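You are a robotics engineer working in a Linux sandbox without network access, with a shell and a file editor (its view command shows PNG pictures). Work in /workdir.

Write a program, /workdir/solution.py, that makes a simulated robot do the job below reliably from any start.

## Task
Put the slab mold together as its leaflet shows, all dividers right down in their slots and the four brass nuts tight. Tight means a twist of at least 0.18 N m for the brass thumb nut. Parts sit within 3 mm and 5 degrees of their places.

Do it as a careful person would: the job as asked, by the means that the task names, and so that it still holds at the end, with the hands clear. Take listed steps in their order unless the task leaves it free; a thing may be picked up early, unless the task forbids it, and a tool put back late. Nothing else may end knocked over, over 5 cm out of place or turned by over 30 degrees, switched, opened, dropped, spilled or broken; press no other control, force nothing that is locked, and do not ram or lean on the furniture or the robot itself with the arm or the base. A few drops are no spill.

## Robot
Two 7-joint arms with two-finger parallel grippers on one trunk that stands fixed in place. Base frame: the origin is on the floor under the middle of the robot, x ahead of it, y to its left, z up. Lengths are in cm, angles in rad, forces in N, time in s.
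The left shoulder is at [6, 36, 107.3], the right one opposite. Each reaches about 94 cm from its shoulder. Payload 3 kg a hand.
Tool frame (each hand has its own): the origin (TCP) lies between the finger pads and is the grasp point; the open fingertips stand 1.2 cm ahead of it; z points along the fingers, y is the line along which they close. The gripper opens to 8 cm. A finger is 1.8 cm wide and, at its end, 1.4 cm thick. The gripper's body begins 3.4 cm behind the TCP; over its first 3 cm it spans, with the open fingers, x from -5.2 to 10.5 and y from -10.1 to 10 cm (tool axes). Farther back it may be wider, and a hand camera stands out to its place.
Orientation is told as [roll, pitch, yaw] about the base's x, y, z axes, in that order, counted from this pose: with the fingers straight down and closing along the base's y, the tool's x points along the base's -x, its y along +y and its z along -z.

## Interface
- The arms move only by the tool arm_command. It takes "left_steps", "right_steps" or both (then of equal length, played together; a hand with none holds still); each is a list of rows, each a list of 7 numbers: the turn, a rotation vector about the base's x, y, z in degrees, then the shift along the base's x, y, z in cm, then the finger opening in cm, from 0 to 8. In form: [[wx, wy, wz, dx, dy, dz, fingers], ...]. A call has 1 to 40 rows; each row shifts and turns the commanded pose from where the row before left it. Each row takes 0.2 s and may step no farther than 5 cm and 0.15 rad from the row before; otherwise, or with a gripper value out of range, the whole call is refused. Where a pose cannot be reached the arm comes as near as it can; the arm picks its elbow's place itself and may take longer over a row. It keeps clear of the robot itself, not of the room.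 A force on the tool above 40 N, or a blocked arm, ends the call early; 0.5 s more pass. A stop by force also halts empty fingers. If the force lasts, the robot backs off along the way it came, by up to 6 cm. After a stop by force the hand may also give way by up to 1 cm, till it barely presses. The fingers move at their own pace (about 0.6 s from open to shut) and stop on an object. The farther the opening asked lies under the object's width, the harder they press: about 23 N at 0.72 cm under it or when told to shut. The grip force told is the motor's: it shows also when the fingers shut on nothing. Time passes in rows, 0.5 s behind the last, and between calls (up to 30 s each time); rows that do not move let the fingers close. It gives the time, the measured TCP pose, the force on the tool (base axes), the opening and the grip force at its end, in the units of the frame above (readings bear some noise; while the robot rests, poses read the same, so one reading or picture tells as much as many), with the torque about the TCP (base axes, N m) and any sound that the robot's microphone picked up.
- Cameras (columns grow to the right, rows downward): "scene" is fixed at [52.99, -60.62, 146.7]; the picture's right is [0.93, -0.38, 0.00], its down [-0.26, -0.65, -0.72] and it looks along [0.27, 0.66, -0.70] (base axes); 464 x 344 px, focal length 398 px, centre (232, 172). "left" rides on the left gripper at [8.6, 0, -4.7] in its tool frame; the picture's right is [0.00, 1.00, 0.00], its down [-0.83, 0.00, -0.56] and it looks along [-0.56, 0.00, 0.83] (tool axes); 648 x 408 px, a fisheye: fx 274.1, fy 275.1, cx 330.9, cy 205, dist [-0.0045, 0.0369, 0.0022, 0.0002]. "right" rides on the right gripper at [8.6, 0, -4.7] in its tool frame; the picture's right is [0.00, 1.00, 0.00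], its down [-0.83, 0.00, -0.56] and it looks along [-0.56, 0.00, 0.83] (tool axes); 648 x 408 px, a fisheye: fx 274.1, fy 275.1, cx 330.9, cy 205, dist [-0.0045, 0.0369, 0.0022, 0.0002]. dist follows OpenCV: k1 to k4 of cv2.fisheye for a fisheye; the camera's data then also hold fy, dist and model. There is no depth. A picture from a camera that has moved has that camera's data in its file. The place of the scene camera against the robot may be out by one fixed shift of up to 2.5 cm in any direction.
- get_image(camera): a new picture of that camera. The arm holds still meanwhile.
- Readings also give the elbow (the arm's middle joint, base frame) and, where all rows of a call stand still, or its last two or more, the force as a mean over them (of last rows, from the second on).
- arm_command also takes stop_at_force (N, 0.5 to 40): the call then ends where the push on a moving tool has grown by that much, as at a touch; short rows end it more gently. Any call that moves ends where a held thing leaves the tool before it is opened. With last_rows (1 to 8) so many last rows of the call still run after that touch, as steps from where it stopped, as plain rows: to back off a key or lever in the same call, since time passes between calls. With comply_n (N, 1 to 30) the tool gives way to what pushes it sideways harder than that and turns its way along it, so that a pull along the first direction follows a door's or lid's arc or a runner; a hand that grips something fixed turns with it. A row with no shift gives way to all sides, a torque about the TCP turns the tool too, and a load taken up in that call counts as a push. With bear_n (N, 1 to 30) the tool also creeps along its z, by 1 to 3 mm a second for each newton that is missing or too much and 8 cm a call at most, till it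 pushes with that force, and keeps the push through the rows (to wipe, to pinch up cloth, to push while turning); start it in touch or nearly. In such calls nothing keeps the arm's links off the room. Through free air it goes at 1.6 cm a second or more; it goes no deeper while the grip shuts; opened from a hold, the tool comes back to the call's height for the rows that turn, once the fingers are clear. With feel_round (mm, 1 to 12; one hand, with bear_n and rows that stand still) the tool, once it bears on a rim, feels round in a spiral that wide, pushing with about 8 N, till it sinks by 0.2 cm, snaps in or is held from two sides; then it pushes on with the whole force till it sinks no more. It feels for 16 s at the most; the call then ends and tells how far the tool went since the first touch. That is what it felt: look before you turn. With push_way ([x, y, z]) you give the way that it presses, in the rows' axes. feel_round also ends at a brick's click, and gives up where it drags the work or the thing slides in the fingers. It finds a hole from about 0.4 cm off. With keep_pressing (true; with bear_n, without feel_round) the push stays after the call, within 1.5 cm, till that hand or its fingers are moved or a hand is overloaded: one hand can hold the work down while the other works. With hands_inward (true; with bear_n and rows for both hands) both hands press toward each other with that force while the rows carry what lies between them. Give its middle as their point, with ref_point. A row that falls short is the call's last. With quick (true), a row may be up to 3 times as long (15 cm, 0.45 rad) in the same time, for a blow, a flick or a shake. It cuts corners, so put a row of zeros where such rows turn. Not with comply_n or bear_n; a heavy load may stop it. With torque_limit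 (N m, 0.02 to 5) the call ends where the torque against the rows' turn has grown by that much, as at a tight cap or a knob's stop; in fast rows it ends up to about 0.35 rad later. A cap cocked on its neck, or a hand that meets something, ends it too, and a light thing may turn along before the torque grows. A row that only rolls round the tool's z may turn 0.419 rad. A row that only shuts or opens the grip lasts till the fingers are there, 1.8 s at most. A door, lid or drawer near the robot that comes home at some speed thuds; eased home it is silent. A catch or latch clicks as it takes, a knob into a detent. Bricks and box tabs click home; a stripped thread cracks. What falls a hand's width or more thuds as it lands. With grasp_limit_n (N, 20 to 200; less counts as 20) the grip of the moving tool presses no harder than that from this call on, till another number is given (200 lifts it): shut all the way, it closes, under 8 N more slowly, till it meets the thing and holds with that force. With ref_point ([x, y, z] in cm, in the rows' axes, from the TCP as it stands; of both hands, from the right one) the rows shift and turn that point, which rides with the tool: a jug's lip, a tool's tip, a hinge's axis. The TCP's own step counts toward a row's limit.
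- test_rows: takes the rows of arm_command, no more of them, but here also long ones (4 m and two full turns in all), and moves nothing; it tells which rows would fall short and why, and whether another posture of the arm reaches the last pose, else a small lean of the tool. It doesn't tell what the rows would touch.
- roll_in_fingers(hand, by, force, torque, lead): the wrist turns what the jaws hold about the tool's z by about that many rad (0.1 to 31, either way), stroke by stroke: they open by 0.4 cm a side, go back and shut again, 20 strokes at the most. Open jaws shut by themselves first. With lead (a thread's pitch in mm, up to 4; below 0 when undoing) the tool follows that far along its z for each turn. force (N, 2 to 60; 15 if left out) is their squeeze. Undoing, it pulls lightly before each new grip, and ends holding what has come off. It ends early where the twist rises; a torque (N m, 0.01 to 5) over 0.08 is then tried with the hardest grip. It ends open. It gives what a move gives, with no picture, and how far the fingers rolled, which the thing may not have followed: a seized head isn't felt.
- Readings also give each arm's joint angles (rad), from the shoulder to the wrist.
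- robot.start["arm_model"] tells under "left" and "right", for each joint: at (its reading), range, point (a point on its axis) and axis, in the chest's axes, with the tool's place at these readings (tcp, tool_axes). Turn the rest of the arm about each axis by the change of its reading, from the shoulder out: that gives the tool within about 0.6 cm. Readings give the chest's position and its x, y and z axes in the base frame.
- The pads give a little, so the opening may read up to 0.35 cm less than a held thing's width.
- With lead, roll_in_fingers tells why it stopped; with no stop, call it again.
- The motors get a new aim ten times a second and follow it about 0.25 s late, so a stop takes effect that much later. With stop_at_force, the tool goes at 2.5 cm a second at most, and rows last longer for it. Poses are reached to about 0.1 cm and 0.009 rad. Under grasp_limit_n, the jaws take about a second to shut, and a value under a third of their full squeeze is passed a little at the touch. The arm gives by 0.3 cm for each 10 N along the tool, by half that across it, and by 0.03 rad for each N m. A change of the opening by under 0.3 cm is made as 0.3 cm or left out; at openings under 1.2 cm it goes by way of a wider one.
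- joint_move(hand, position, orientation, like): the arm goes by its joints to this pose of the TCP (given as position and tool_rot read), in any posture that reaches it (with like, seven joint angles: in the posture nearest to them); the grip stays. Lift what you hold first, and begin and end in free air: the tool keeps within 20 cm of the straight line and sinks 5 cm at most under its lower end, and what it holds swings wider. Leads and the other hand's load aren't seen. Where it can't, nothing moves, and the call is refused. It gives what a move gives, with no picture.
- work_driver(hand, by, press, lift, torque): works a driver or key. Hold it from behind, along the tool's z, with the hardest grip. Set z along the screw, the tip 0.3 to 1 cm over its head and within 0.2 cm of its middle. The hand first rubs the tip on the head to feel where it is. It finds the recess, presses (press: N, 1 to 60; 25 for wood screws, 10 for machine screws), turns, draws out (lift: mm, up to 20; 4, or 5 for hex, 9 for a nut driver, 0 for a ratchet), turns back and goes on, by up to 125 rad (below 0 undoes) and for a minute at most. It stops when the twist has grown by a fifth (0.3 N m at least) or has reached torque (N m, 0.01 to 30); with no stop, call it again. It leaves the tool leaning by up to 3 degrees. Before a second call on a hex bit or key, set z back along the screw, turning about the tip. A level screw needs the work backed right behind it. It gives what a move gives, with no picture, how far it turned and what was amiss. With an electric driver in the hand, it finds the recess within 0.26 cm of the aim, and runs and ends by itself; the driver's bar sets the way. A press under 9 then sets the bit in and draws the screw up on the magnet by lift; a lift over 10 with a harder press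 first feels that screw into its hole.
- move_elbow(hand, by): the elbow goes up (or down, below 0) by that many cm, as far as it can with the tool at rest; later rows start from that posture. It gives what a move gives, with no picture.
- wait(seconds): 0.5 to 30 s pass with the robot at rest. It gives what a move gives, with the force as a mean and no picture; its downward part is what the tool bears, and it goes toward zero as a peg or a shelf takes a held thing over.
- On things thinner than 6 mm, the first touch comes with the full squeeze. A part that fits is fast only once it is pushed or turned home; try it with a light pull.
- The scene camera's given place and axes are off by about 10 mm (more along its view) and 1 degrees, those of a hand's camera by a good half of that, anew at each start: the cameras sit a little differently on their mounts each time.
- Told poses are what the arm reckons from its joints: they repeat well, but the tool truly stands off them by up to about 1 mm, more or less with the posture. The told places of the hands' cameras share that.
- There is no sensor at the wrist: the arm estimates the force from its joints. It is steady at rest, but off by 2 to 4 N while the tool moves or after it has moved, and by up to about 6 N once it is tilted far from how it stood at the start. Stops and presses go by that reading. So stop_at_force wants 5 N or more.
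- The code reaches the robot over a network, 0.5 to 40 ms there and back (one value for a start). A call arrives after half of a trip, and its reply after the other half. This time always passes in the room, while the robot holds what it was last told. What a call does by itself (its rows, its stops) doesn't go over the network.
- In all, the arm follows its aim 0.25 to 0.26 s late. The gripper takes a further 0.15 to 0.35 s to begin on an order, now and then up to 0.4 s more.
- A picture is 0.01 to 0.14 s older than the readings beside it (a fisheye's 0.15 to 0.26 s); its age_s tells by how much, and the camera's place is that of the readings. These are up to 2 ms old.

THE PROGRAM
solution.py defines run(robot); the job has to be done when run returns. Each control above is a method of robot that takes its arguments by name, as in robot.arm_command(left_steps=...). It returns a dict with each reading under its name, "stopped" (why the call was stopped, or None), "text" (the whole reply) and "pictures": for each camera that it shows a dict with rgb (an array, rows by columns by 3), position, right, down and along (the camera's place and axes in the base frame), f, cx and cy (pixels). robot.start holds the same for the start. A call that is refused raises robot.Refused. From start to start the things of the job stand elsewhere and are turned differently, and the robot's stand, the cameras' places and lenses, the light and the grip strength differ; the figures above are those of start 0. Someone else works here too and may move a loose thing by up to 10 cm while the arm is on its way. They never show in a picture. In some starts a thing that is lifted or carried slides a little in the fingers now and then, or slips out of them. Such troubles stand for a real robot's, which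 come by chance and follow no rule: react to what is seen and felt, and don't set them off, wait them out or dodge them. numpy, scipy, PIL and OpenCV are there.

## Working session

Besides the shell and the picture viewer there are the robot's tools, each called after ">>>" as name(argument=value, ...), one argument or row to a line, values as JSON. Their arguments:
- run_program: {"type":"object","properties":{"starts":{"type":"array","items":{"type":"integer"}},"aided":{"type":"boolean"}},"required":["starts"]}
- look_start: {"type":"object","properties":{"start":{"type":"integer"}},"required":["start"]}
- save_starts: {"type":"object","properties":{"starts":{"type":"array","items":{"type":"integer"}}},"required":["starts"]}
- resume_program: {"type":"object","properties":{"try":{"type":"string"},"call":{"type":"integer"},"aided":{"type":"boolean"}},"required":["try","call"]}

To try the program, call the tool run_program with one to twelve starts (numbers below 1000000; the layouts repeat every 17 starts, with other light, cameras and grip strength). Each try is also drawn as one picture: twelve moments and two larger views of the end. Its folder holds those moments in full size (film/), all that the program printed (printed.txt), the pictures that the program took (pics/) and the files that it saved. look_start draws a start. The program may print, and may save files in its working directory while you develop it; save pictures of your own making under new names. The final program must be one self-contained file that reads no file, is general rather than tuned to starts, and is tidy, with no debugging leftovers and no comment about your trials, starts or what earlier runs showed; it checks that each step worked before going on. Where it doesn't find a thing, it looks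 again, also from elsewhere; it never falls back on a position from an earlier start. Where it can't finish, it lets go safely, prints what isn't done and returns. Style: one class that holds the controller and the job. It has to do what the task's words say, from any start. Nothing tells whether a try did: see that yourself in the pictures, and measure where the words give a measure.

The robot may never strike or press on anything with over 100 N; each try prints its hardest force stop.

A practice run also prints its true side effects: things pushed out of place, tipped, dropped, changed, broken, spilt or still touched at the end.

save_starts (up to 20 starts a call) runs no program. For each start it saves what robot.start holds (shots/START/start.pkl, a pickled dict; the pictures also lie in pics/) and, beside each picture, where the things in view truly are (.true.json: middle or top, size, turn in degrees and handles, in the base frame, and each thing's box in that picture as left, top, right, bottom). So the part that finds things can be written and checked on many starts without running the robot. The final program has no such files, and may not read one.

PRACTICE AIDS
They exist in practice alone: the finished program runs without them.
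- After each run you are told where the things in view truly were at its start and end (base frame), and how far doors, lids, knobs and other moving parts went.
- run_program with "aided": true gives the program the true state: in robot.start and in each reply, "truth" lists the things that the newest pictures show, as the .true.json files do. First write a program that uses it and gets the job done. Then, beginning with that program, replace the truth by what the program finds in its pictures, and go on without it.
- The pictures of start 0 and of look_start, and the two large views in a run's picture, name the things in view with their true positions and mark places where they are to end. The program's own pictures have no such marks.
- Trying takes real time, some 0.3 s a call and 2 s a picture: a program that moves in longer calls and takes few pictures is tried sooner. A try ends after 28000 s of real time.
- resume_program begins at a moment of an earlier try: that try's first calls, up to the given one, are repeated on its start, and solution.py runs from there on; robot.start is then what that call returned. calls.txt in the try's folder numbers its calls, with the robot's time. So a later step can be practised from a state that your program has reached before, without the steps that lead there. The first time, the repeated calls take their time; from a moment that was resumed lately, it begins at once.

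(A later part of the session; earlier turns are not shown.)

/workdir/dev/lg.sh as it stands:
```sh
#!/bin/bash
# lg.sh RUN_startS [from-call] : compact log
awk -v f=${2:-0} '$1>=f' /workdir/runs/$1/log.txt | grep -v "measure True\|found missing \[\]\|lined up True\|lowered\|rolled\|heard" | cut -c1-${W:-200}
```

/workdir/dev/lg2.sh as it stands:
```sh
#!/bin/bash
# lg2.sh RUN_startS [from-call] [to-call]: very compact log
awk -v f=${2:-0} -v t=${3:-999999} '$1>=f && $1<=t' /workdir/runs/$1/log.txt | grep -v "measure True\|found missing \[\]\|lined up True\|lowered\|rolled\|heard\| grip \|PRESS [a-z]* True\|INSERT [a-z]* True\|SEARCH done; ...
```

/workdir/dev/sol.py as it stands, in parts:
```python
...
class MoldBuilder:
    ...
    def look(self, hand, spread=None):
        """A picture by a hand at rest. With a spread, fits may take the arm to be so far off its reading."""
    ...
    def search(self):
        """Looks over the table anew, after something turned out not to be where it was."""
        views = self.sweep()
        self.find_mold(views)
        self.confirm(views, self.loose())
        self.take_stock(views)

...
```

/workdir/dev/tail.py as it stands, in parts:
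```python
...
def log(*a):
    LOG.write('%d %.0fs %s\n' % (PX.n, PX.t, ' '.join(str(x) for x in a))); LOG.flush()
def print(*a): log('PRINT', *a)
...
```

```bash
cd /workdir && dev/lg2.sh 020_start16 236 | head -70
```

```text
253 STOP arm_command stopped in row 3 (left hand): the held thing left the tool; the commanded pose is now the measured one
336 STRAY True long [74.30 30.60] m0.92 c1.00 T [75.29 30.81 75.01]  E[-0.01 -0.09 0.11] y0.5 t90/90
336 approach long left cost 13.1 open 4.9 off6 lean-10 q3 HANDOVER at [69.80 29.70 75.56]
370 HANDED OVER
370 set down long [74.88 32.79 74.02]
373 TEXT right hand out of reach, approached as far as the arm can: row 4 (row 4: the arm is stretched; short by 1.1 cm and 0.0 rad)
373 NOT ARRIVED right [74.98 32.78 89.52] [-12.17 12.49 -3.44 -0.11 0.03 0.03] [0.532, 1.276, 0.749, 0.508, -0.717, 1.478, -2.477] [0.9, 0.6, 0.8]
373 PRINT Trying again: the way to a free place is blocked
373 set down long [74.88 32.79 74.02]
374 TEXT right hand out of reach, approached as far as the arm can: row 1 (row 1: the arm is stretched; short by 2.9 cm and 0.0 rad)
374 NOT ARRIVED right [74.98 32.78 89.52] [-12.12 12.46 -3.46 0.00 0.15 0.03] [0.557, 1.3, 0.747, 0.449, -0.721, 1.497, -2.491] [0.5, 1.0, 0.3]
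459 STRAY True long [65.20 22.90] m0.87 c1.00 T [71.06 25.03 76.12]  E[-0.04 -0.07 0.12] y0.1 t82/81
484 STRAY False nut [68.70 16.60]
509 STRAY False nut [71.50 13.10]
534 STRAY False nut [72.20 0.50]
559 STRAY False nut [72.20 4.00]
559 found missing ['nut'] table 74.02 b(66,7)88 s(64,7)94 b(80,-12)72 b(80,-15)87 y(80,-18)90 y(81,-22)87 y(81,-28)84 y(81,-25)87 n(74,38)72 n(84,41)6
559 SEARCH done; missing ['nut'] UNSEEN nut [62.10 24.00 74.70] t0
559 approach long left cost 16.3 open 5.0 off-6 lean-10 slant-3 roll-11 q1 HANDOVER at [65.70 23.57 77.06]
593 HANDED OVER
593 set down long [70.50 26.96 74.02]
596 TEXT right hand out of reach, approached as far as the arm can: row 4 (row 4: the arm is stretched; short by 0.6 cm and 0.0 rad)
596 NOT ARRIVED right [70.58 26.91 89.52] [-7.19 7.27 -2.45 0.17 0.02 -0.04] [0.538, 1.3, 0.754, 0.483, -0.719, 1.482, -2.56] [0.4, -0.8, -1.1]
596 PRINT Trying again: the way to a free place is blocked
596 set down long [70.50 26.96 74.02]
597 TEXT right hand out of reach, approached as far as the arm can: row 1 (row 1: the arm is stretched; short by 2.6 cm and 0.0 rad)
597 NOT ARRIVED right [70.58 26.91 89.52] [-7.20 7.27 -2.40 0.17 0.02 -0.04] [0.539, 1.3, 0.752, 0.482, -0.719, 1.482, -2.562] [0.3, -1.1, -1.0]
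682 STRAY True long [66.60 17.30] m0.85 c1.00 B [69.07 18.93 78.59]  E[-0.03 -0.07 0.09] y-0.2 t83/82
707 STRAY True short [64.50 4.00] m0.93 c0.97 B [64.61 4.96 78.26]  E[0.01 -0.14 0.06] y-0.1 t0/0
707 approach long left cost 15.8 open 5.1 off-6 lean-10 slant-3 roll-11 q1 HANDOVER at [64.40 16.56 80.67]
741 HANDED OVER
741 set down long [68.09 20.67 74.02]
744 TEXT right hand out of reach, approached as far as the arm can: row 4 (row 4: the arm is stretched; short by 0.6 cm and 0.0 rad)
744 NOT ARRIVED right [68.23 20.68 89.52] [-3.20 2.29 -1.31 0.11 0.05 -0.07] [0.538, 1.335, 0.766, 0.443, -0.744, 1.482, -2.789] [1.0, 0.0, -1.7]
744 PRINT Trying again: the way to a free place is blocked
744 set down long [68.09 20.67 74.02]
745 TEXT right hand out of reach, approached as far as the arm can: row 1 (row 1: the arm is stretched; short by 2.0 cm and 0.0 rad)
745 NOT ARRIVED right [68.23 20.68 89.52] [-3.24 2.09 -1.25 0.11 0.05 -0.18] [0.564, 1.36, 0.771, 0.386, -0.75, 1.501, -2.803] [0.6, -0.3, -0.8]
827 STRAY True long [65.90 20.10] m0.87 c1.00 T [67.98 22.46 78.28]  E[-0.02 -0.14 0.08] y-0.3 t75/75
827 approach long left cost 15.8 open 5.1 off6 lean-10 slant-3 roll-11 q3 HANDOVER at [71.62 26.68 77.51]
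861 HANDED OVER
861 set down long [69.41 21.13 74.02]
864 TEXT right hand out of reach, approached as far as the arm can: row 5 (row 5: the arm is stretched; short by 2.6 cm and 0.0 rad)
864 NOT ARRIVED right [69.34 21.08 89.52] [5.20 -0.71 -1.67 -0.11 -0.19 -0.12] [0.532, 1.264, 0.62, 0.534, -0.592, 1.445, -0.061] [0.9, -0.8, -0.9]
864 PRINT Trying again: the way to a free place is blocked
864 set down long [69.41 21.13 74.02]
865 TEXT right hand out of reach, approached as far as the arm can: row 1 (row 1: the arm is stretched; short by 2.6 cm and 0.0 rad)
865 NOT ARRIVED right [69.34 21.08 89.52] [5.16 -0.67 -1.53 0.00 -0.01 -0.24] [0.565, 1.299, 0.59, 0.454, -0.571, 1.473, -0.082] [0.6, -1.1, -1.1]
950 STRAY True long [64.50 12.40] m0.90 c0.97 B [66.63 18.33 78.30]  E[-0.07 -0.07 0.10] y-0.2 t0/1
950 approach long left cost 1.8 open 2.7 at [66.62 18.33 79.80]
1014 === STEP 3 short wall 1
1014 approach short left cost 1.8 open 2.1 slant1 at [64.11 -14.08 77.55]
1062 === STEP 4 short wall 2
1062 approach short left cost 1.7 open 2.1 slant1 at [64.96 4.80 79.78]
1106 === STEP 5 long divider 1
1106 approach blue right cost 1.4 open 1.4 at [80.03 -15.16 79.83]
1153 === STEP 6 long divider 2
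1153 approach blue right cost 1.3 open 1.4 at [79.76 -11.73 79.85]
1203 === STEP 7 cross divider 1
1203 approach yellow right cost 1.4 open 1.4 at [80.31 -18.37 79.79]
1247 NOT ARRIVED right [66.24 1.49 80.61] [0.04 -0.01 -0.81 -0.11 0.00 -0.00] [0.478, 0.824, 0.096, 1.515, -0.101, 0.808, 0.606] [2.2, -0.8, 5.2]
1256 === STEP 8 cross divider 2
1256 approach yellow right cost 1.6 open 1.4 at [81.06 -28.35 79.82]
1273 DEVDROP at [62.76, 7.94, 89.48]
1358 STRAY False yellow [80.60 61.40]
1383 STRAY False yellow [97.40 6.10]
1408 STRAY False yellow [98.80 65.60]
1408 found missing ['yellow'] table 74.02 b(66,7)85 y(81,-23)86 n(74,38)78 n(84,41)61 h(81,-21)74 n(78,40)82 n(62,24)74 y(81,-26)91
1408 SEARCH done; missing ['yellow'] UNSEEN yellow [46.80 -20.90 0.10] t90
1408 approach yellow right cost 1.9 open 1.4 slant-3 at [80.68 -23.06 79.79]
```

```bash
cd /workdir
p(){ awk -v f=$2 -v t=$3 '$1>=f && $1<=t' runs/$1/log.txt | cut -c1-${4:-170}; }; p 020_start48 0 101 260 | head -3; p 020_start48 300 320; echo; p 020_start43 380 560 | grep -v "lined up" | cut -d' ' -f1,3- | head -50
```

```text
101 121s found missing [] table 73.97 b(80,7)83 l(78,25)87 l(82,29)87 s(63,13)94 s(65,-20)73 b(84,-15)89 b(83,-11)85 y(84,-18)86 y(84,-21)86 y(84,-24)87 y(85,-28)87 n(91,36)76 n(71,35)81 n(79,35)79 n(65,37)78 h(84,-20)63
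101 121s === STEP 0 long wall 1
101 121s approach long left cost 3.2 open 2.3 at [78.26 25.29 77.56]
300 426s   measure True short[B] m0.95 n122 [9.56 -0.00 2.17 -0.01 -0.12 -90.38] E[-0.06 -0.01 -0.01] y0.1 t0/0
300 426s === STEP 4 short wall 2
300 426s approach short right cost 1.7 open 2.1 slant-1 at [65.41 -20.46 77.50]
307 438s   measure True short[T] m0.57 n246 [65.43 -20.39 74.00 0.11 -0.02 -70.54] E[-0.07 0.01 -0.00] y-0.5 t0/0
312 444s   measure True short[T] m0.59 n214 [65.44 -20.38 74.06 0.03 0.17 -70.54] E[-0.05 0.02 0.06] y-0.5 t0/0
314 448s grip right 0.0 1.16 24.9 z 3.56
318 452s   measure False short[right] m0.26 n161 [0.00 0.00 0.00 0.00 0.00 0.00] E[0.01 -0.06 0.00] y0.3 t0/0
318 452s REGRIP
318 452s set down short [68.00 -20.00 73.97]

392   lowered False [0.00 0.03 3.80 -0.00 0.02 4.02] h -0.20 F [0.4, 0.4, 1.2]
396   wiggled 0.18 [0.00 -0.03 3.69 0.00 -0.07 3.79] F [1.5, 0.3, 0.0]
397   lowered False [0.04 -0.07 2.16 0.04 -0.11 2.42] h -0.20 F [-0.5, 0.6, 2.2]
401   wiggled 0.27 [0.00 0.07 2.03 0.00 -0.04 2.13] F [1.4, 0.8, 0.7]
402   lowered False [0.03 -0.03 2.23 0.03 -0.14 2.33] h -0.20 F [1.6, 1.2, 0.4]
406   wiggled 0.36 [0.05 -0.00 2.02 0.05 -0.10 2.12] F [0.2, 1.2, 0.0]
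407   lowered False [0.06 -0.01 2.21 0.06 -0.11 2.31] h -0.20 F [0.4, 1.2, -0.1]
407 INSERT blue False 0 [0.06 -0.01 2.01 0.06 -0.11 2.11]
407 REGRIP
407 set down blue [62.00 -18.00 74.01]
413 grip right 1.4 1.4 0.0 z 5.16
416   measure True blue[T] m0.80 n127 [61.99 -17.99 74.22 -0.03 0.45 89.86] E[-0.10 -0.08 0.27] y-0.1 t0/0
418 grip right 0.0 0.3 20.1 z 5.05
422   measure True blue[right] m0.50 n77 [-0.14 0.12 0.07 -0.01 0.07 0.11] E[-0.09 0.11 -0.08] y0.3 t0/1
429   measure True base[T] m0.86 n2619 [66.72 7.45 74.01 -0.00 -0.02 90.34] E[-0.09 0.05 0.06] y0.3 t0/0
431   measure True blue[right] m0.52 n78 [-0.15 0.12 0.08 -0.01 0.06 0.12] E[-0.13 0.14 -0.09] y-0.3 t0/0
444   lowered True [0.02 -0.03 0.04 0.02 -0.00 0.14] h 4.10 F [0.3, 1.7, 0.9]
448   wiggled 0.3 [0.07 -0.04 4.09 0.07 -0.01 4.22] F [1.0, 1.0, 1.8]
449   lowered True [0.07 -0.03 -0.02 0.07 0.04 0.17] h -0.20 F [-0.1, 0.3, 4.0]
449 INSERT blue True 1 [0.07 -0.03 -0.22 0.07 0.04 -0.03]
450 grip right 1.4 1.4 0.1 z 7.11
454 PRESS blue True -0.01 F [0.4, 1.9, 3.7]
458   measure True blue[B] m0.88 n149 [0.04 1.92 2.27 -0.09 0.08 0.04] E[0.01 -0.02 0.16] y0.3 t0/0
458 === STEP 6 long divider 2
458 approach blue right cost 1.4 open 1.4 at [75.72 -16.26 79.77]
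464   measure True blue[T] m0.96 n180 [75.73 -16.19 74.70 0.25 -0.01 5.56] E[-0.07 0.10 0.15] y-0.4 t0/0
469   measure True blue[T] m0.84 n130 [75.76 -16.21 74.74 -0.12 -0.06 5.53] E[-0.04 0.09 0.19] y-0.5 t0/0
471 grip right 0.0 0.3 19.4 z 5.79
475   measure True blue[right] m0.68 n78 [-0.04 0.09 -0.05 -0.01 0.03 -0.01] E[-0.06 0.05 0.16] y0.3 t0/0
484   measure True base[T] m0.87 n2778 [66.75 7.45 74.01 0.00 -0.00 90.26] E[-0.05 0.05 0.06] y0.3 t0/0
486   measure True blue[right] m0.68 n78 [-0.04 0.09 -0.05 -0.01 -0.00 0.01] E[-0.06 -0.04 0.14] y0.1 t0/0
491   lowered False [-0.01 -0.02 4.00 -0.01 -0.01 3.97] h -0.19 F [-0.1, 0.4, 1.0]
495   wiggled 0.18 [0.01 -0.01 3.81 0.01 -0.04 3.74] F [0.4, 1.2, 0.9]
496   lowered False [-0.08 -0.03 3.55 -0.08 -0.02 3.52] h -0.19 F [0.3, -0.1, 0.1]
500   wiggled 0.27 [-0.05 -0.02 3.38 -0.05 -0.01 3.31] F [1.0, 1.9, 0.6]
501   lowered False [0.02 -0.12 2.17 0.02 -0.04 2.29] h -0.19 F [0.2, 1.5, -0.1]
505   wiggled 0.36 [-0.05 0.02 2.06 -0.05 -0.00 2.01] F [1.5, 1.3, 2.1]
506   lowered False [-0.06 0.01 2.25 -0.06 -0.01 2.20] h -0.19 F [1.5, 0.9, 0.6]
506 INSERT blue False 0 [-0.06 0.01 2.05 -0.06 -0.01 2.00]
506 REGRIP
506 set down blue [66.00 -18.00 74.01]
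512 grip right 1.4 1.4 0.0 z 5.09
515   measure True blue[T] m0.65 n176 [66.07 -17.88 74.11 1.05 0.53 90.00] E[-0.08 -0.10 0.16] y-0.0 t0/1
517 grip right 0.0 0.3 20.3 z 5.13
521   measure True blue[right] m0.44 n79 [-0.05 0.11 0.02 -0.02 0.03 0.02] E[-0.13 0.07 0.02] y-0.1 t0/0
528   measure True base[T] m0.85 n2880 [66.71 7.44 74.00 -0.02 0.02 90.31] E[-0.09 0.04 0.05] y0.3 t0/0
530   measure True blue[right] m0.68 n78 [0.06 0.09 -0.16 -0.01 0.02 0.01] E[-0.07 -0.08 0.17] y0.3 t0/0
530 UNSTEADY blue 0.3
530 REGRIP
530 set down blue [66.00 -18.00 74.01]
```

```bash
cd /workdir && dev/lg.sh 020_start13 | grep -B14 "not home" | cut -d' ' -f1,3- | cut -c1-150; echo; dev/lg2.sh 020_start44 | grep -B6 -A3 "mold is not"; echo; grep -h "STRAY True nut" runs/020_*/log.txt | cut -c1-150; grep -h "DEVDROP" runs/020_start13/log.txt runs/020_start44/log.txt
```

```text
1179 STRAY True nut [65.20 13.80] m0.50 c0.91 B [65.24 14.17 77.21]  E[0.04 0.07 -0.29] y-85.0 t90/135
1179 SEARCH done; missing []
1179 approach nut left cost 6.0 open 3.4 lean-30 at [91.62 38.35 75.75]
1192 grip left 0.0 2.47 44.8 z 1.88
1196 set down nut [80.00 34.00 73.84]
1200 grip left 3.6 3.58 0.0 z 1.89
1200 approach nut left cost 2.3 open 3.4 at [80.00 34.00 75.46]
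1215 grip left 0.0 2.5 45.4 z 1.61
1244 STOP arm_command stopped in row 3 (left hand): it sank and bears again, or is held from two sides; the commanded pose is now the measured one
1244 TEXT the left tool went since the first touch: [0.01, -0.32, -0.72]
1244 INSERT nut True 0 [0.28 -0.27 0.55]
1248 STOP roll_in_fingers the twist at the wrist rose to the torque asked for
1250 STOP roll_in_fingers the twist at the wrist rose to the torque asked for
1254 STOP roll_in_fingers the twist at the wrist rose to the torque asked for
1259 PRINT Trying again: a nut is not home

1363 approach nut left cost 1.6 open 3.4 at [76.42 28.60 75.51]
1397 TEXT the left tool went since the first touch: [-0.87, 0.06, 0.01]
1397 INSERT nut False 0 [-0.63 -0.61 0.59]
1397 REGRIP
1397 set down nut [64.00 -16.00 73.93]
1423   measure False base[T] m0.36 n2567 [66.29 6.89 73.92 -0.02 -0.03 90.99] E[0.59 0.29 -0.03] y3.0 t0/0 l5/467! l14/475! b27/103! y10/260! y13/109!
1423 PRINT Trying again: the mold is not where it was
1423 set down nut [64.00 -16.00 73.93]
1488 approach nut right cost 2.1 open 3.4 at [63.70 -16.02 75.55]
1519 STOP arm_command stopped in row 3 (right hand): it sank and bears again, or is held from two sides; the commanded pose is now the measured one

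1051 1914s STRAY True nut [65.20 13.80] m0.51 c0.90 B [65.18 14.25 77.06]  E[-0.02 0.15 -0.44] y-85.0 t90/118
1179 2127s STRAY True nut [65.20 13.80] m0.50 c0.91 B [65.24 14.17 77.21]  E[0.04 0.07 -0.29] y-85.0 t90/135
1168 1673s STRAY True nut [62.40 18.70] m0.76 c0.97 B [62.89 18.43 76.77]  E[-0.11 0.03 -0.13] y-31.0 t0/1
478 697s DEVDROP at [72.01, 5.71, 89.34]
582 849s DEVDROP at [75.62, 6.64, 89.34]
963 1795s DEVDROP at [67.05, 15.11, 89.27]
1067 1956s DEVDROP at [91.42, 38.22, 86.59]
166 244s DEVDROP at [66.56, 3.13, 89.35]
275 415s DEVDROP at [77.92, 6.86, 79.66]
625 934s DEVDROP at [69.36, -8.89, 89.4]
1085 1562s DEVDROP at [59.84, 14.6, 89.47]
```

```bash
cd /workdir && p(){ awk -v f=$2 -v t=$3 '$1>=f && $1<=t' runs/$1/log.txt | cut -c1-${4:-170}; }; p 020_start13 1200 1259 | grep -v "measure True nut\[T"; echo; p 020_start44 1363 1398;  echo; grep -h "INSERT nut" runs/020_*/log.txt runs/016_*/log.txt | cut -d' ' -f3- | tr '\n' ';' | cut -c1-1800; echo; grep -h "first touch" runs/020_*/log.txt runs/016_*/log.txt | sed 's/.*touch: //' | tr '\n' ' '
```

```text
1200 2176s grip left 3.6 3.58 0.0 z 1.89
1200 2176s approach nut left cost 2.3 open 3.4 at [80.00 34.00 75.46]
1215 2198s grip left 0.0 2.5 45.4 z 1.61
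1219 2202s   measure True nut[left] m0.71 n76 [-0.10 0.07 -0.04 0.00 0.04 0.00] E[0.03 0.01 -0.18] y-29.0 t0/0
1228 2211s   measure True base[T] m0.89 n4197 [66.01 7.05 73.84 0.01 0.03 90.30] E[-0.09 0.15 -0.11] y0.3 t0/0
1230 2214s   measure True nut[left] m0.71 n61 [-0.18 0.07 0.01 0.00 0.10 -0.00] E[0.02 -0.17 -0.22] y-72.0 t0/0
1242 2227s   lined up True [0.01 0.04 -0.02 0.01 0.04 -0.02]
1243 2228s   lowered True [0.01 -0.06 0.03 0.01 -0.06 0.03] h 5.29 F [-0.7, -0.7, -1.6]
1244 2235s STOP arm_command stopped in row 3 (left hand): it sank and bears again, or is held from two sides; the commanded pose is now the measured one
1244 2235s TEXT the left tool went since the first touch: [0.01, -0.32, -0.72]
1244 2235s INSERT nut True 0 [0.28 -0.27 0.55]
1245 2286s   rolled [72.75, 18.21, 82.05]
1245 2286s TEXT fingers rolled: 12.566 | strokes: 6
1246 2338s   rolled [72.66, 18.14, 81.96]
1246 2338s TEXT fingers rolled: 12.566 | strokes: 6
1247 2391s   rolled [72.62, 18.13, 81.91]
1247 2391s TEXT fingers rolled: 12.566 | strokes: 6
1248 2404s   rolled [72.64, 18.18, 81.91]
1248 2404s STOP roll_in_fingers the twist at the wrist rose to the torque asked for
1248 2404s TEXT fingers rolled: 0.192 | strokes: 2
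1249 2475s   rolled [72.56, 18.25, 81.88]
1249 2475s TEXT fingers rolled: 10.961 | strokes: 8
1250 2487s   rolled [72.54, 18.23, 81.87]
1250 2487s STOP roll_in_fingers the twist at the wrist rose to the torque asked for
1250 2487s TEXT fingers rolled: 0.017 | strokes: 2
1251 2550s   rolled [72.45, 18.26, 81.91]
1251 2550s TEXT fingers rolled: 12.566 | strokes: 8
1252 2613s   rolled [72.36, 18.35, 82.03]
1252 2613s TEXT fingers rolled: 10.332 | strokes: 7
1253 2681s   rolled [72.37, 18.37, 82.14]
1253 2681s TEXT fingers rolled: 12.566 | strokes: 6
1254 2731s   rolled [72.3, 18.32, 82.26]
1254 2731s STOP roll_in_fingers the twist at the wrist rose to the torque asked for
1254 2731s TEXT fingers rolled: 6.388 | strokes: 6
1258 2734s   measure True nut[B] m0.57 n82 [11.06 -6.95 6.11 0.28 -0.30 -134.96] E[-0.15 0.06 -0.21] y-85.0 t0/0
1259 2738s PRINT Trying again: a nut is not home

1363 2138s === STEP 12 nut 2
1363 2138s approach nut left cost 1.6 open 3.4 at [76.42 28.60 75.51]
1369 2147s   measure True nut[T] m0.71 n97 [76.42 28.52 73.84 0.25 0.02 -2.04] E[0.02 0.02 -0.16] y-159.0 t0/0
1374 2154s   measure True nut[T] m0.57 n105 [76.53 28.39 73.91 0.04 0.02 -4.94] E[0.13 -0.11 -0.09] y-159.0 t0/0
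1376 2157s grip left 0.0 2.5 36.2 z 1.52
1380 2162s   measure True nut[left] m0.57 n74 [0.08 0.01 -0.09 -0.02 0.02 0.01] E[0.08 0.06 -0.12] y-159.0 t0/0
1389 2170s   measure True base[T] m0.80 n2633 [66.29 6.89 73.92 -0.02 -0.03 90.99] E[0.09 0.09 -0.03] y-0.0 t0/0
1391 2172s   measure True nut[left] m0.57 n75 [0.07 0.02 -0.08 -0.01 -0.03 0.01] E[0.10 -0.03 -0.11] y162.0 t0/0
1395 2178s   lined up True [0.02 -0.02 -0.01 0.02 -0.02 -0.01]
1396 2179s   lowered True [0.04 -0.05 0.00 0.04 -0.05 0.01] h 5.28 F [1.2, -0.8, -0.6]
1397 2188s TEXT the left tool went since the first touch: [-0.87, 0.06, 0.01]
1397 2188s INSERT nut False 0 [-0.63 -0.61 0.59]
1397 2188s REGRIP
1397 2188s set down nut [64.00 -16.00 73.93]

INSERT nut True 0 [0.31 -0.14 0.62];INSERT nut True 0 [0.05 -0.15 0.60];INSERT nut True 0 [0.28 -0.27 0.55];INSERT nut True 0 [0.20 -0.10 0.49];INSERT nut False 0 [-0.63 -0.61 0.59];INSERT nut True 0 [0.18 0.21 0.52];INSERT nut True 0 [-0.01 -0.19 0.45];INSERT nut True 0 [0.14 -0.25 0.63];INSERT nut True 0 [0.01 -0.23 0.59];INSERT nut True 0 [0.13 -0.24 0.62];INSERT nut True 0 [0.18 -0.02 0.60];INSERT nut True 0 [0.02 -0.20 0.73];INSERT nut True 0 [-0.23 -0.42 0.57];INSERT nut True 0 [-0.03 -0.09 0.63];INSERT nut True 0 [0.14 -0.03 0.58];

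[0.09, -0.34, -0.71] [-0.05, -0.16, -0.71] [0.01, -0.32, -0.72] [0.09, -0.16, -0.71] [-0.87, 0.06, 0.01] [0.13, 0.21, -0.73] [-0.17, -0.08, -0.72] [0.17, -0.28, -0.72] [-0.16, -0.15, -0.71] [-0.09, -0.24, -0.71] [0.11, -0.07, -0.71] [-0.03, -0.17, -0.7] [-0.49, -0.01, 0.0] [-0.04, -0.11, -0.69] [0.07, -0.13, -0.71] 
```

```bash
cd /workdir && cat > dev/ins.py <<'E'
import sys,re,glob
for f in sorted(sum((glob.glob(f'/workdir/runs/{r}*/log.txt') for r in sys.argv[1:]),[])):
    out=[];cur=[]
    for l in open(f):
        w=l.split()
        if 'lined up' in l: cur=[]
        if 'lowered False' in l or 'wiggled' in l:
            v=[float(x) for x in re.search(r'\[(.*?)\]',l).group(1).split()]
            cur.append(('w' if 'wiggled' in l else '%.1f'%((v[2]+v[5])/2)))
        if ' INSERT ' in l and w[3]!='nut':
            c=[x for x in cur if x=='w' or float(x)>.7]
            out.append(w[3][0]+('('+''.join(c)+')' if c else '')+('' if w[4]=='True' else 'X')); cur=[]
    print(f.split('/')[-2],' '.join(out)[:230])
E
python dev/ins.py 020 016
```

```text
016_start19 
016_start22 l l s s
016_start24 l l s s b b y y y y
016_start28 l l s s b b y(2.2w) y(0.8ww0.8w)X y(ww)
016_start32 l l s s b b y
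016_start34 l l s s b b y y y y
016_start35 l l s s b
016_start38 l l s s b b y y
016_start42 l l s s(1.9w) b b y y y
016_start43 l l s s b(3.5w3.5w3.5w)X b(w) b(4.1w3.6w2.4w)X b(w4.0w) y(2.3w) y
016_start44 l
016_start48 l
020_start12 l l(w) s s b
020_start13 l l s s b(4.0w) b y y y y
020_start16 l(5.6w5.6w) l s(0.8) s b b y(2.2w) y y
020_start19 l l s s b b y(2.2w) y y
020_start22 l l s s b b y(3.9w3.9w3.9w3.6)X y y y
020_start24 l l s s b b y y y(2.9w0.9)
020_start28 l(4.8w4.6w) l s s b b y(2.2w2.2w) y(1.8w) y
020_start35 l
020_start43 l l s s b(3.9w2.3w2.3w2.3)X b(w) b(4.0w3.5w2.2w2.2)X b y(2.2w2.2w) y y
020_start44 l l(w) s s b b y y y y
020_start48 l l s s b(3.6w2.1w2.2w2.1)X b(2.2w2.2w2.2w2.2)X b(w2.3w2.2w2.2w2.2)X b(w2.9w2.2w2.2w2.2)X b(2.5w2.5w2.5w2.5)X b(w2.1w2.1w2.0w2.0)X b(2.5w2.4w2.4w2.4)X b(w2.4w2.3w2.3w2.3)X b(w2.1w2.1w2.1w2.1)X b(w2.4w2.4w2.3w2.4)X b(2.3w2.3w2.3w2.
020_start6 l l s s b b y y y
```

```bash
cd /workdir && dev/lg2.sh 020_start22 960 | head -40; echo; grep -h -A2 "measure False [a-z]*\[[TB]\]" runs/020_*/log.txt runs/01[789]*/log.txt | grep -B2 "grip [a-z]* 0.0" | cut -d' ' -f3- | cut -c1-130 | head -30
```

```text
965 DEVDROP at [71.99, -20.94, 81.3]
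965 NOT ARRIVED right [71.98 -21.01 81.23] [-0.02 0.07 -0.07 -0.11 0.05 -0.08] [0.143, 0.735, 0.091, 1.686, -0.089, 0.724, 0.215] [1.6, 1.8, -3.1]
966 PRINT Trying again: a cross divider did not come along
1049 STRAY False yellow [80.60 61.40]
1049 found missing ['yellow'] table 73.93 b(67,7)81 n(74,37)84 n(62,34)83 n(94,32)76 n(68,36)74 h(72,-19)77 y(72,-21)87
1049 SEARCH done; missing ['yellow'] UNSEEN yellow [58.40 31.80 0.10] t90
1049 approach yellow right cost 1.8 open 1.4 slant1 at [71.97 -20.79 79.69]
1104 === STEP 10 cross divider 4
1104 PRINT Trying again: a cross divider is not to be found
1188 STRAY False yellow [63.10 6.80]
1213 STRAY False yellow [80.60 61.40]
1213 found missing ['yellow'] table 73.93 b(67,7)82 n(74,37)72 n(62,34)88 n(94,32)83 n(68,36)67 h(72,-19)84
1213 SEARCH done; missing ['yellow'] UNSEEN yellow [58.40 31.80 0.10] t90
1213 PRINT Trying again: a cross divider is not to be found
1298 STRAY False yellow [80.60 61.40]
1323 STRAY False yellow [103.70 2.60]
1323 found missing ['yellow'] table 73.93 b(67,7)83 n(74,37)82 n(62,34)79 n(94,32)79 n(68,36)71 h(72,-19)81
1323 SEARCH done; missing ['yellow'] UNSEEN yellow [58.40 31.80 0.10] t90
1323 PRINT Trying again: a cross divider is not to be found
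1405 STRAY False yellow [80.60 61.40]
1405 found missing ['yellow'] table 73.93 b(67,7)79 n(74,37)68 n(62,34)89 n(94,32)76 n(68,36)68 h(72,-19)81
1405 SEARCH done; missing ['yellow'] UNSEEN yellow [58.40 31.80 0.10] t90
1405 PRINT Trying again: a cross divider is not to be found
1490 STRAY False yellow [63.10 4.00]
1515 STRAY False yellow [66.60 2.60]
1540 STRAY False yellow [80.60 61.40]
1540 found missing ['yellow'] table 73.93 b(67,7)82 n(74,37)72 n(62,34)76 n(94,32)89 n(68,36)65 h(72,-19)88
1540 SEARCH done; missing ['yellow'] UNSEEN yellow [58.40 31.80 0.10] t90
1540 PRINT Trying again: a cross divider is not to be found
1625 STRAY False yellow [80.60 61.40]
1650 STRAY False yellow [103.70 1.90]
1650 found missing ['yellow'] table 73.93 b(67,7)83 n(74,37)76 n(62,34)75 n(94,32)74 n(68,36)71 h(72,-19)81
1650 SEARCH done; missing ['yellow'] UNSEEN yellow [58.40 31.80 0.10] t90
1650 PRINT Trying again: a cross divider is not to be found
1732 STRAY False yellow [66.60 6.10]
1757 STRAY False yellow [80.60 61.40]
1757 found missing ['yellow'] table 73.93 b(67,7)80 n(74,37)79 n(62,34)83 n(94,32)75 n(68,36)68 h(72,-19)83
1757 SEARCH done; missing ['yellow'] UNSEEN yellow [58.40 31.80 0.10] t90
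1757 PRINT Trying again: a cross divider is not to be found
1842 STRAY False yellow [80.60 61.40]

  measure False yellow[T] m0.30 n183 [83.37 -20.70 74.48 2.90 0.22 14.48] E[0.10 -0.05 -0.18] y1.5 t3/3
grip right 0.0 0.29 45.1 z 5.80
--
--
  measure False yellow[T] m0.28 n181 [84.24 -23.61 74.46 3.71 0.35 18.27] E[-0.11 -0.09 -0.09] y2.3 t6/4
grip right 0.0 0.29 45.6 z 5.61
--
--
  measure False yellow[T] m0.15 n108 [66.43 -17.00 74.17 -1.28 -0.39 66.65] E[-2.42 1.85 3.02] y-0.4 t90/1
grip right 0.0 0.0 28.3 z 5.19
--
--
  measure False yellow[T] m0.01 n345 [64.08 -19.89 74.30 -69.85 69.72 -69.34] E[2.63 6.20 0.16] y0.8 t90/91
grip right 0.0 0.0 28.0 z 1.23
--
--
  measure False nut[T] m0.07 n110 [72.19 35.91 73.84 0.15 0.03 -0.76] E[-4.21 7.41 -0.16] y-159.0 t0/0
grip left 0.0 0.0 28.2 z 1.53
```

```bash
cd /workdir && dev/lg.sh 020_start22 | awk '$1>480 && $1<966' | cut -d' ' -f1,3- | grep -v "wiggled" | cut -c1-170 | head -60; grep -n "thud" runs/020_start22/log.txt
```

```text
489 grip right 0.0 0.31 25.4 z 5.88
501 DEVDROP at [66.63, 1.17, 89.48]
501 PRINT Trying again: a cross divider slipped out of the fingers
502 grip right 1.4 1.4 0.1 z 15.55
583 STRAY True yellow [70.80 1.20] m0.81 c0.99 B [71.28 0.90 80.40]  E[0.08 0.00 0.10] y-0.2 t90/90
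583 SEARCH done; missing []
583 approach yellow left cost 15.5 open 4.5 off6 lean-10 q3 HANDOVER at [65.63 1.87 81.73]
597 grip left 0.0 3.89 24.9 z 7.72
601 HANDOVER
612 grip right 0.0 0.31 25.5 z 21.94
613 grip left 5.5 5.49 0.0 z 21.98
618 HANDED OVER
653 INSERT yellow False 0 [-0.07 -0.04 3.47 -0.07 -0.02 3.38]
653 REGRIP
653 set down yellow [68.00 -8.00 73.93]
659 grip right 1.5 1.51 0.0 z 5.16
664 grip right 0.0 0.31 25.0 z 5.12
667 DEVDROP at [68.46, -8.09, 85.01]
667 PRINT Trying again: a cross divider slipped out of the fingers
668 grip right 1.4 1.4 0.0 z 11.08
729 SEARCH done; missing []
729 approach yellow right cost 1.3 open 1.4 at [67.74 -8.04 79.34]
741 grip right 0.0 0.25 24.7 z 5.67
775 INSERT yellow True 0 [0.06 0.04 0.42 0.06 0.04 0.50]
776 grip right 1.4 1.43 0.0 z 7.88
780 PRESS yellow True -0.02 F [2.2, 0.3, 1.0]
784 === STEP 8 cross divider 2
784 approach yellow right cost 1.7 open 1.4 at [71.80 -18.18 79.70]
795 grip right 0.0 0.31 25.0 z 5.84
815 INSERT yellow True 0 [0.01 0.02 0.05 0.01 -0.00 0.07]
816 grip right 1.4 1.4 0.2 z 7.43
820 PRESS yellow True -0.00 F [0.4, 2.2, 0.4]
824 === STEP 9 cross divider 3
824 approach yellow right cost 2.0 open 1.4 at [72.24 -24.75 79.69]
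835 grip right 0.0 0.31 25.0 z 5.75
841 DEVDROP at [63.05, 7.09, 89.45]
841 PRINT Trying again: a cross divider slipped out of the fingers
842 grip right 1.4 1.4 0.0 z 15.52
926 STRAY False yellow [80.60 61.40]
951 STRAY False yellow [103.70 1.90]
951 found missing ['yellow'] table 73.93 b(67,7)86 y(72,-21)89 n(74,37)82 n(62,34)85 n(94,32)74 n(68,36)71 h(72,-20)77
951 SEARCH done; missing ['yellow'] UNSEEN yellow [58.40 31.80 0.10] t90
951 approach yellow right cost 2.3 open 1.4 slant4 at [72.01 -21.05 79.69]
963 grip right 0.0 0.31 25.3 z 5.81
965 DEVDROP at [71.99, -20.94, 81.3]
965 NOT ARRIVED right [71.98 -21.01 81.23] [-0.02 0.07 -0.07 -0.11 0.05 -0.08] [0.143, 0.735, 0.091, 1.686, -0.089, 0.724, 0.215] [1.6, 1.8, -3.1]
187:841 1250s TEXT heard: thud, thud, thud
```

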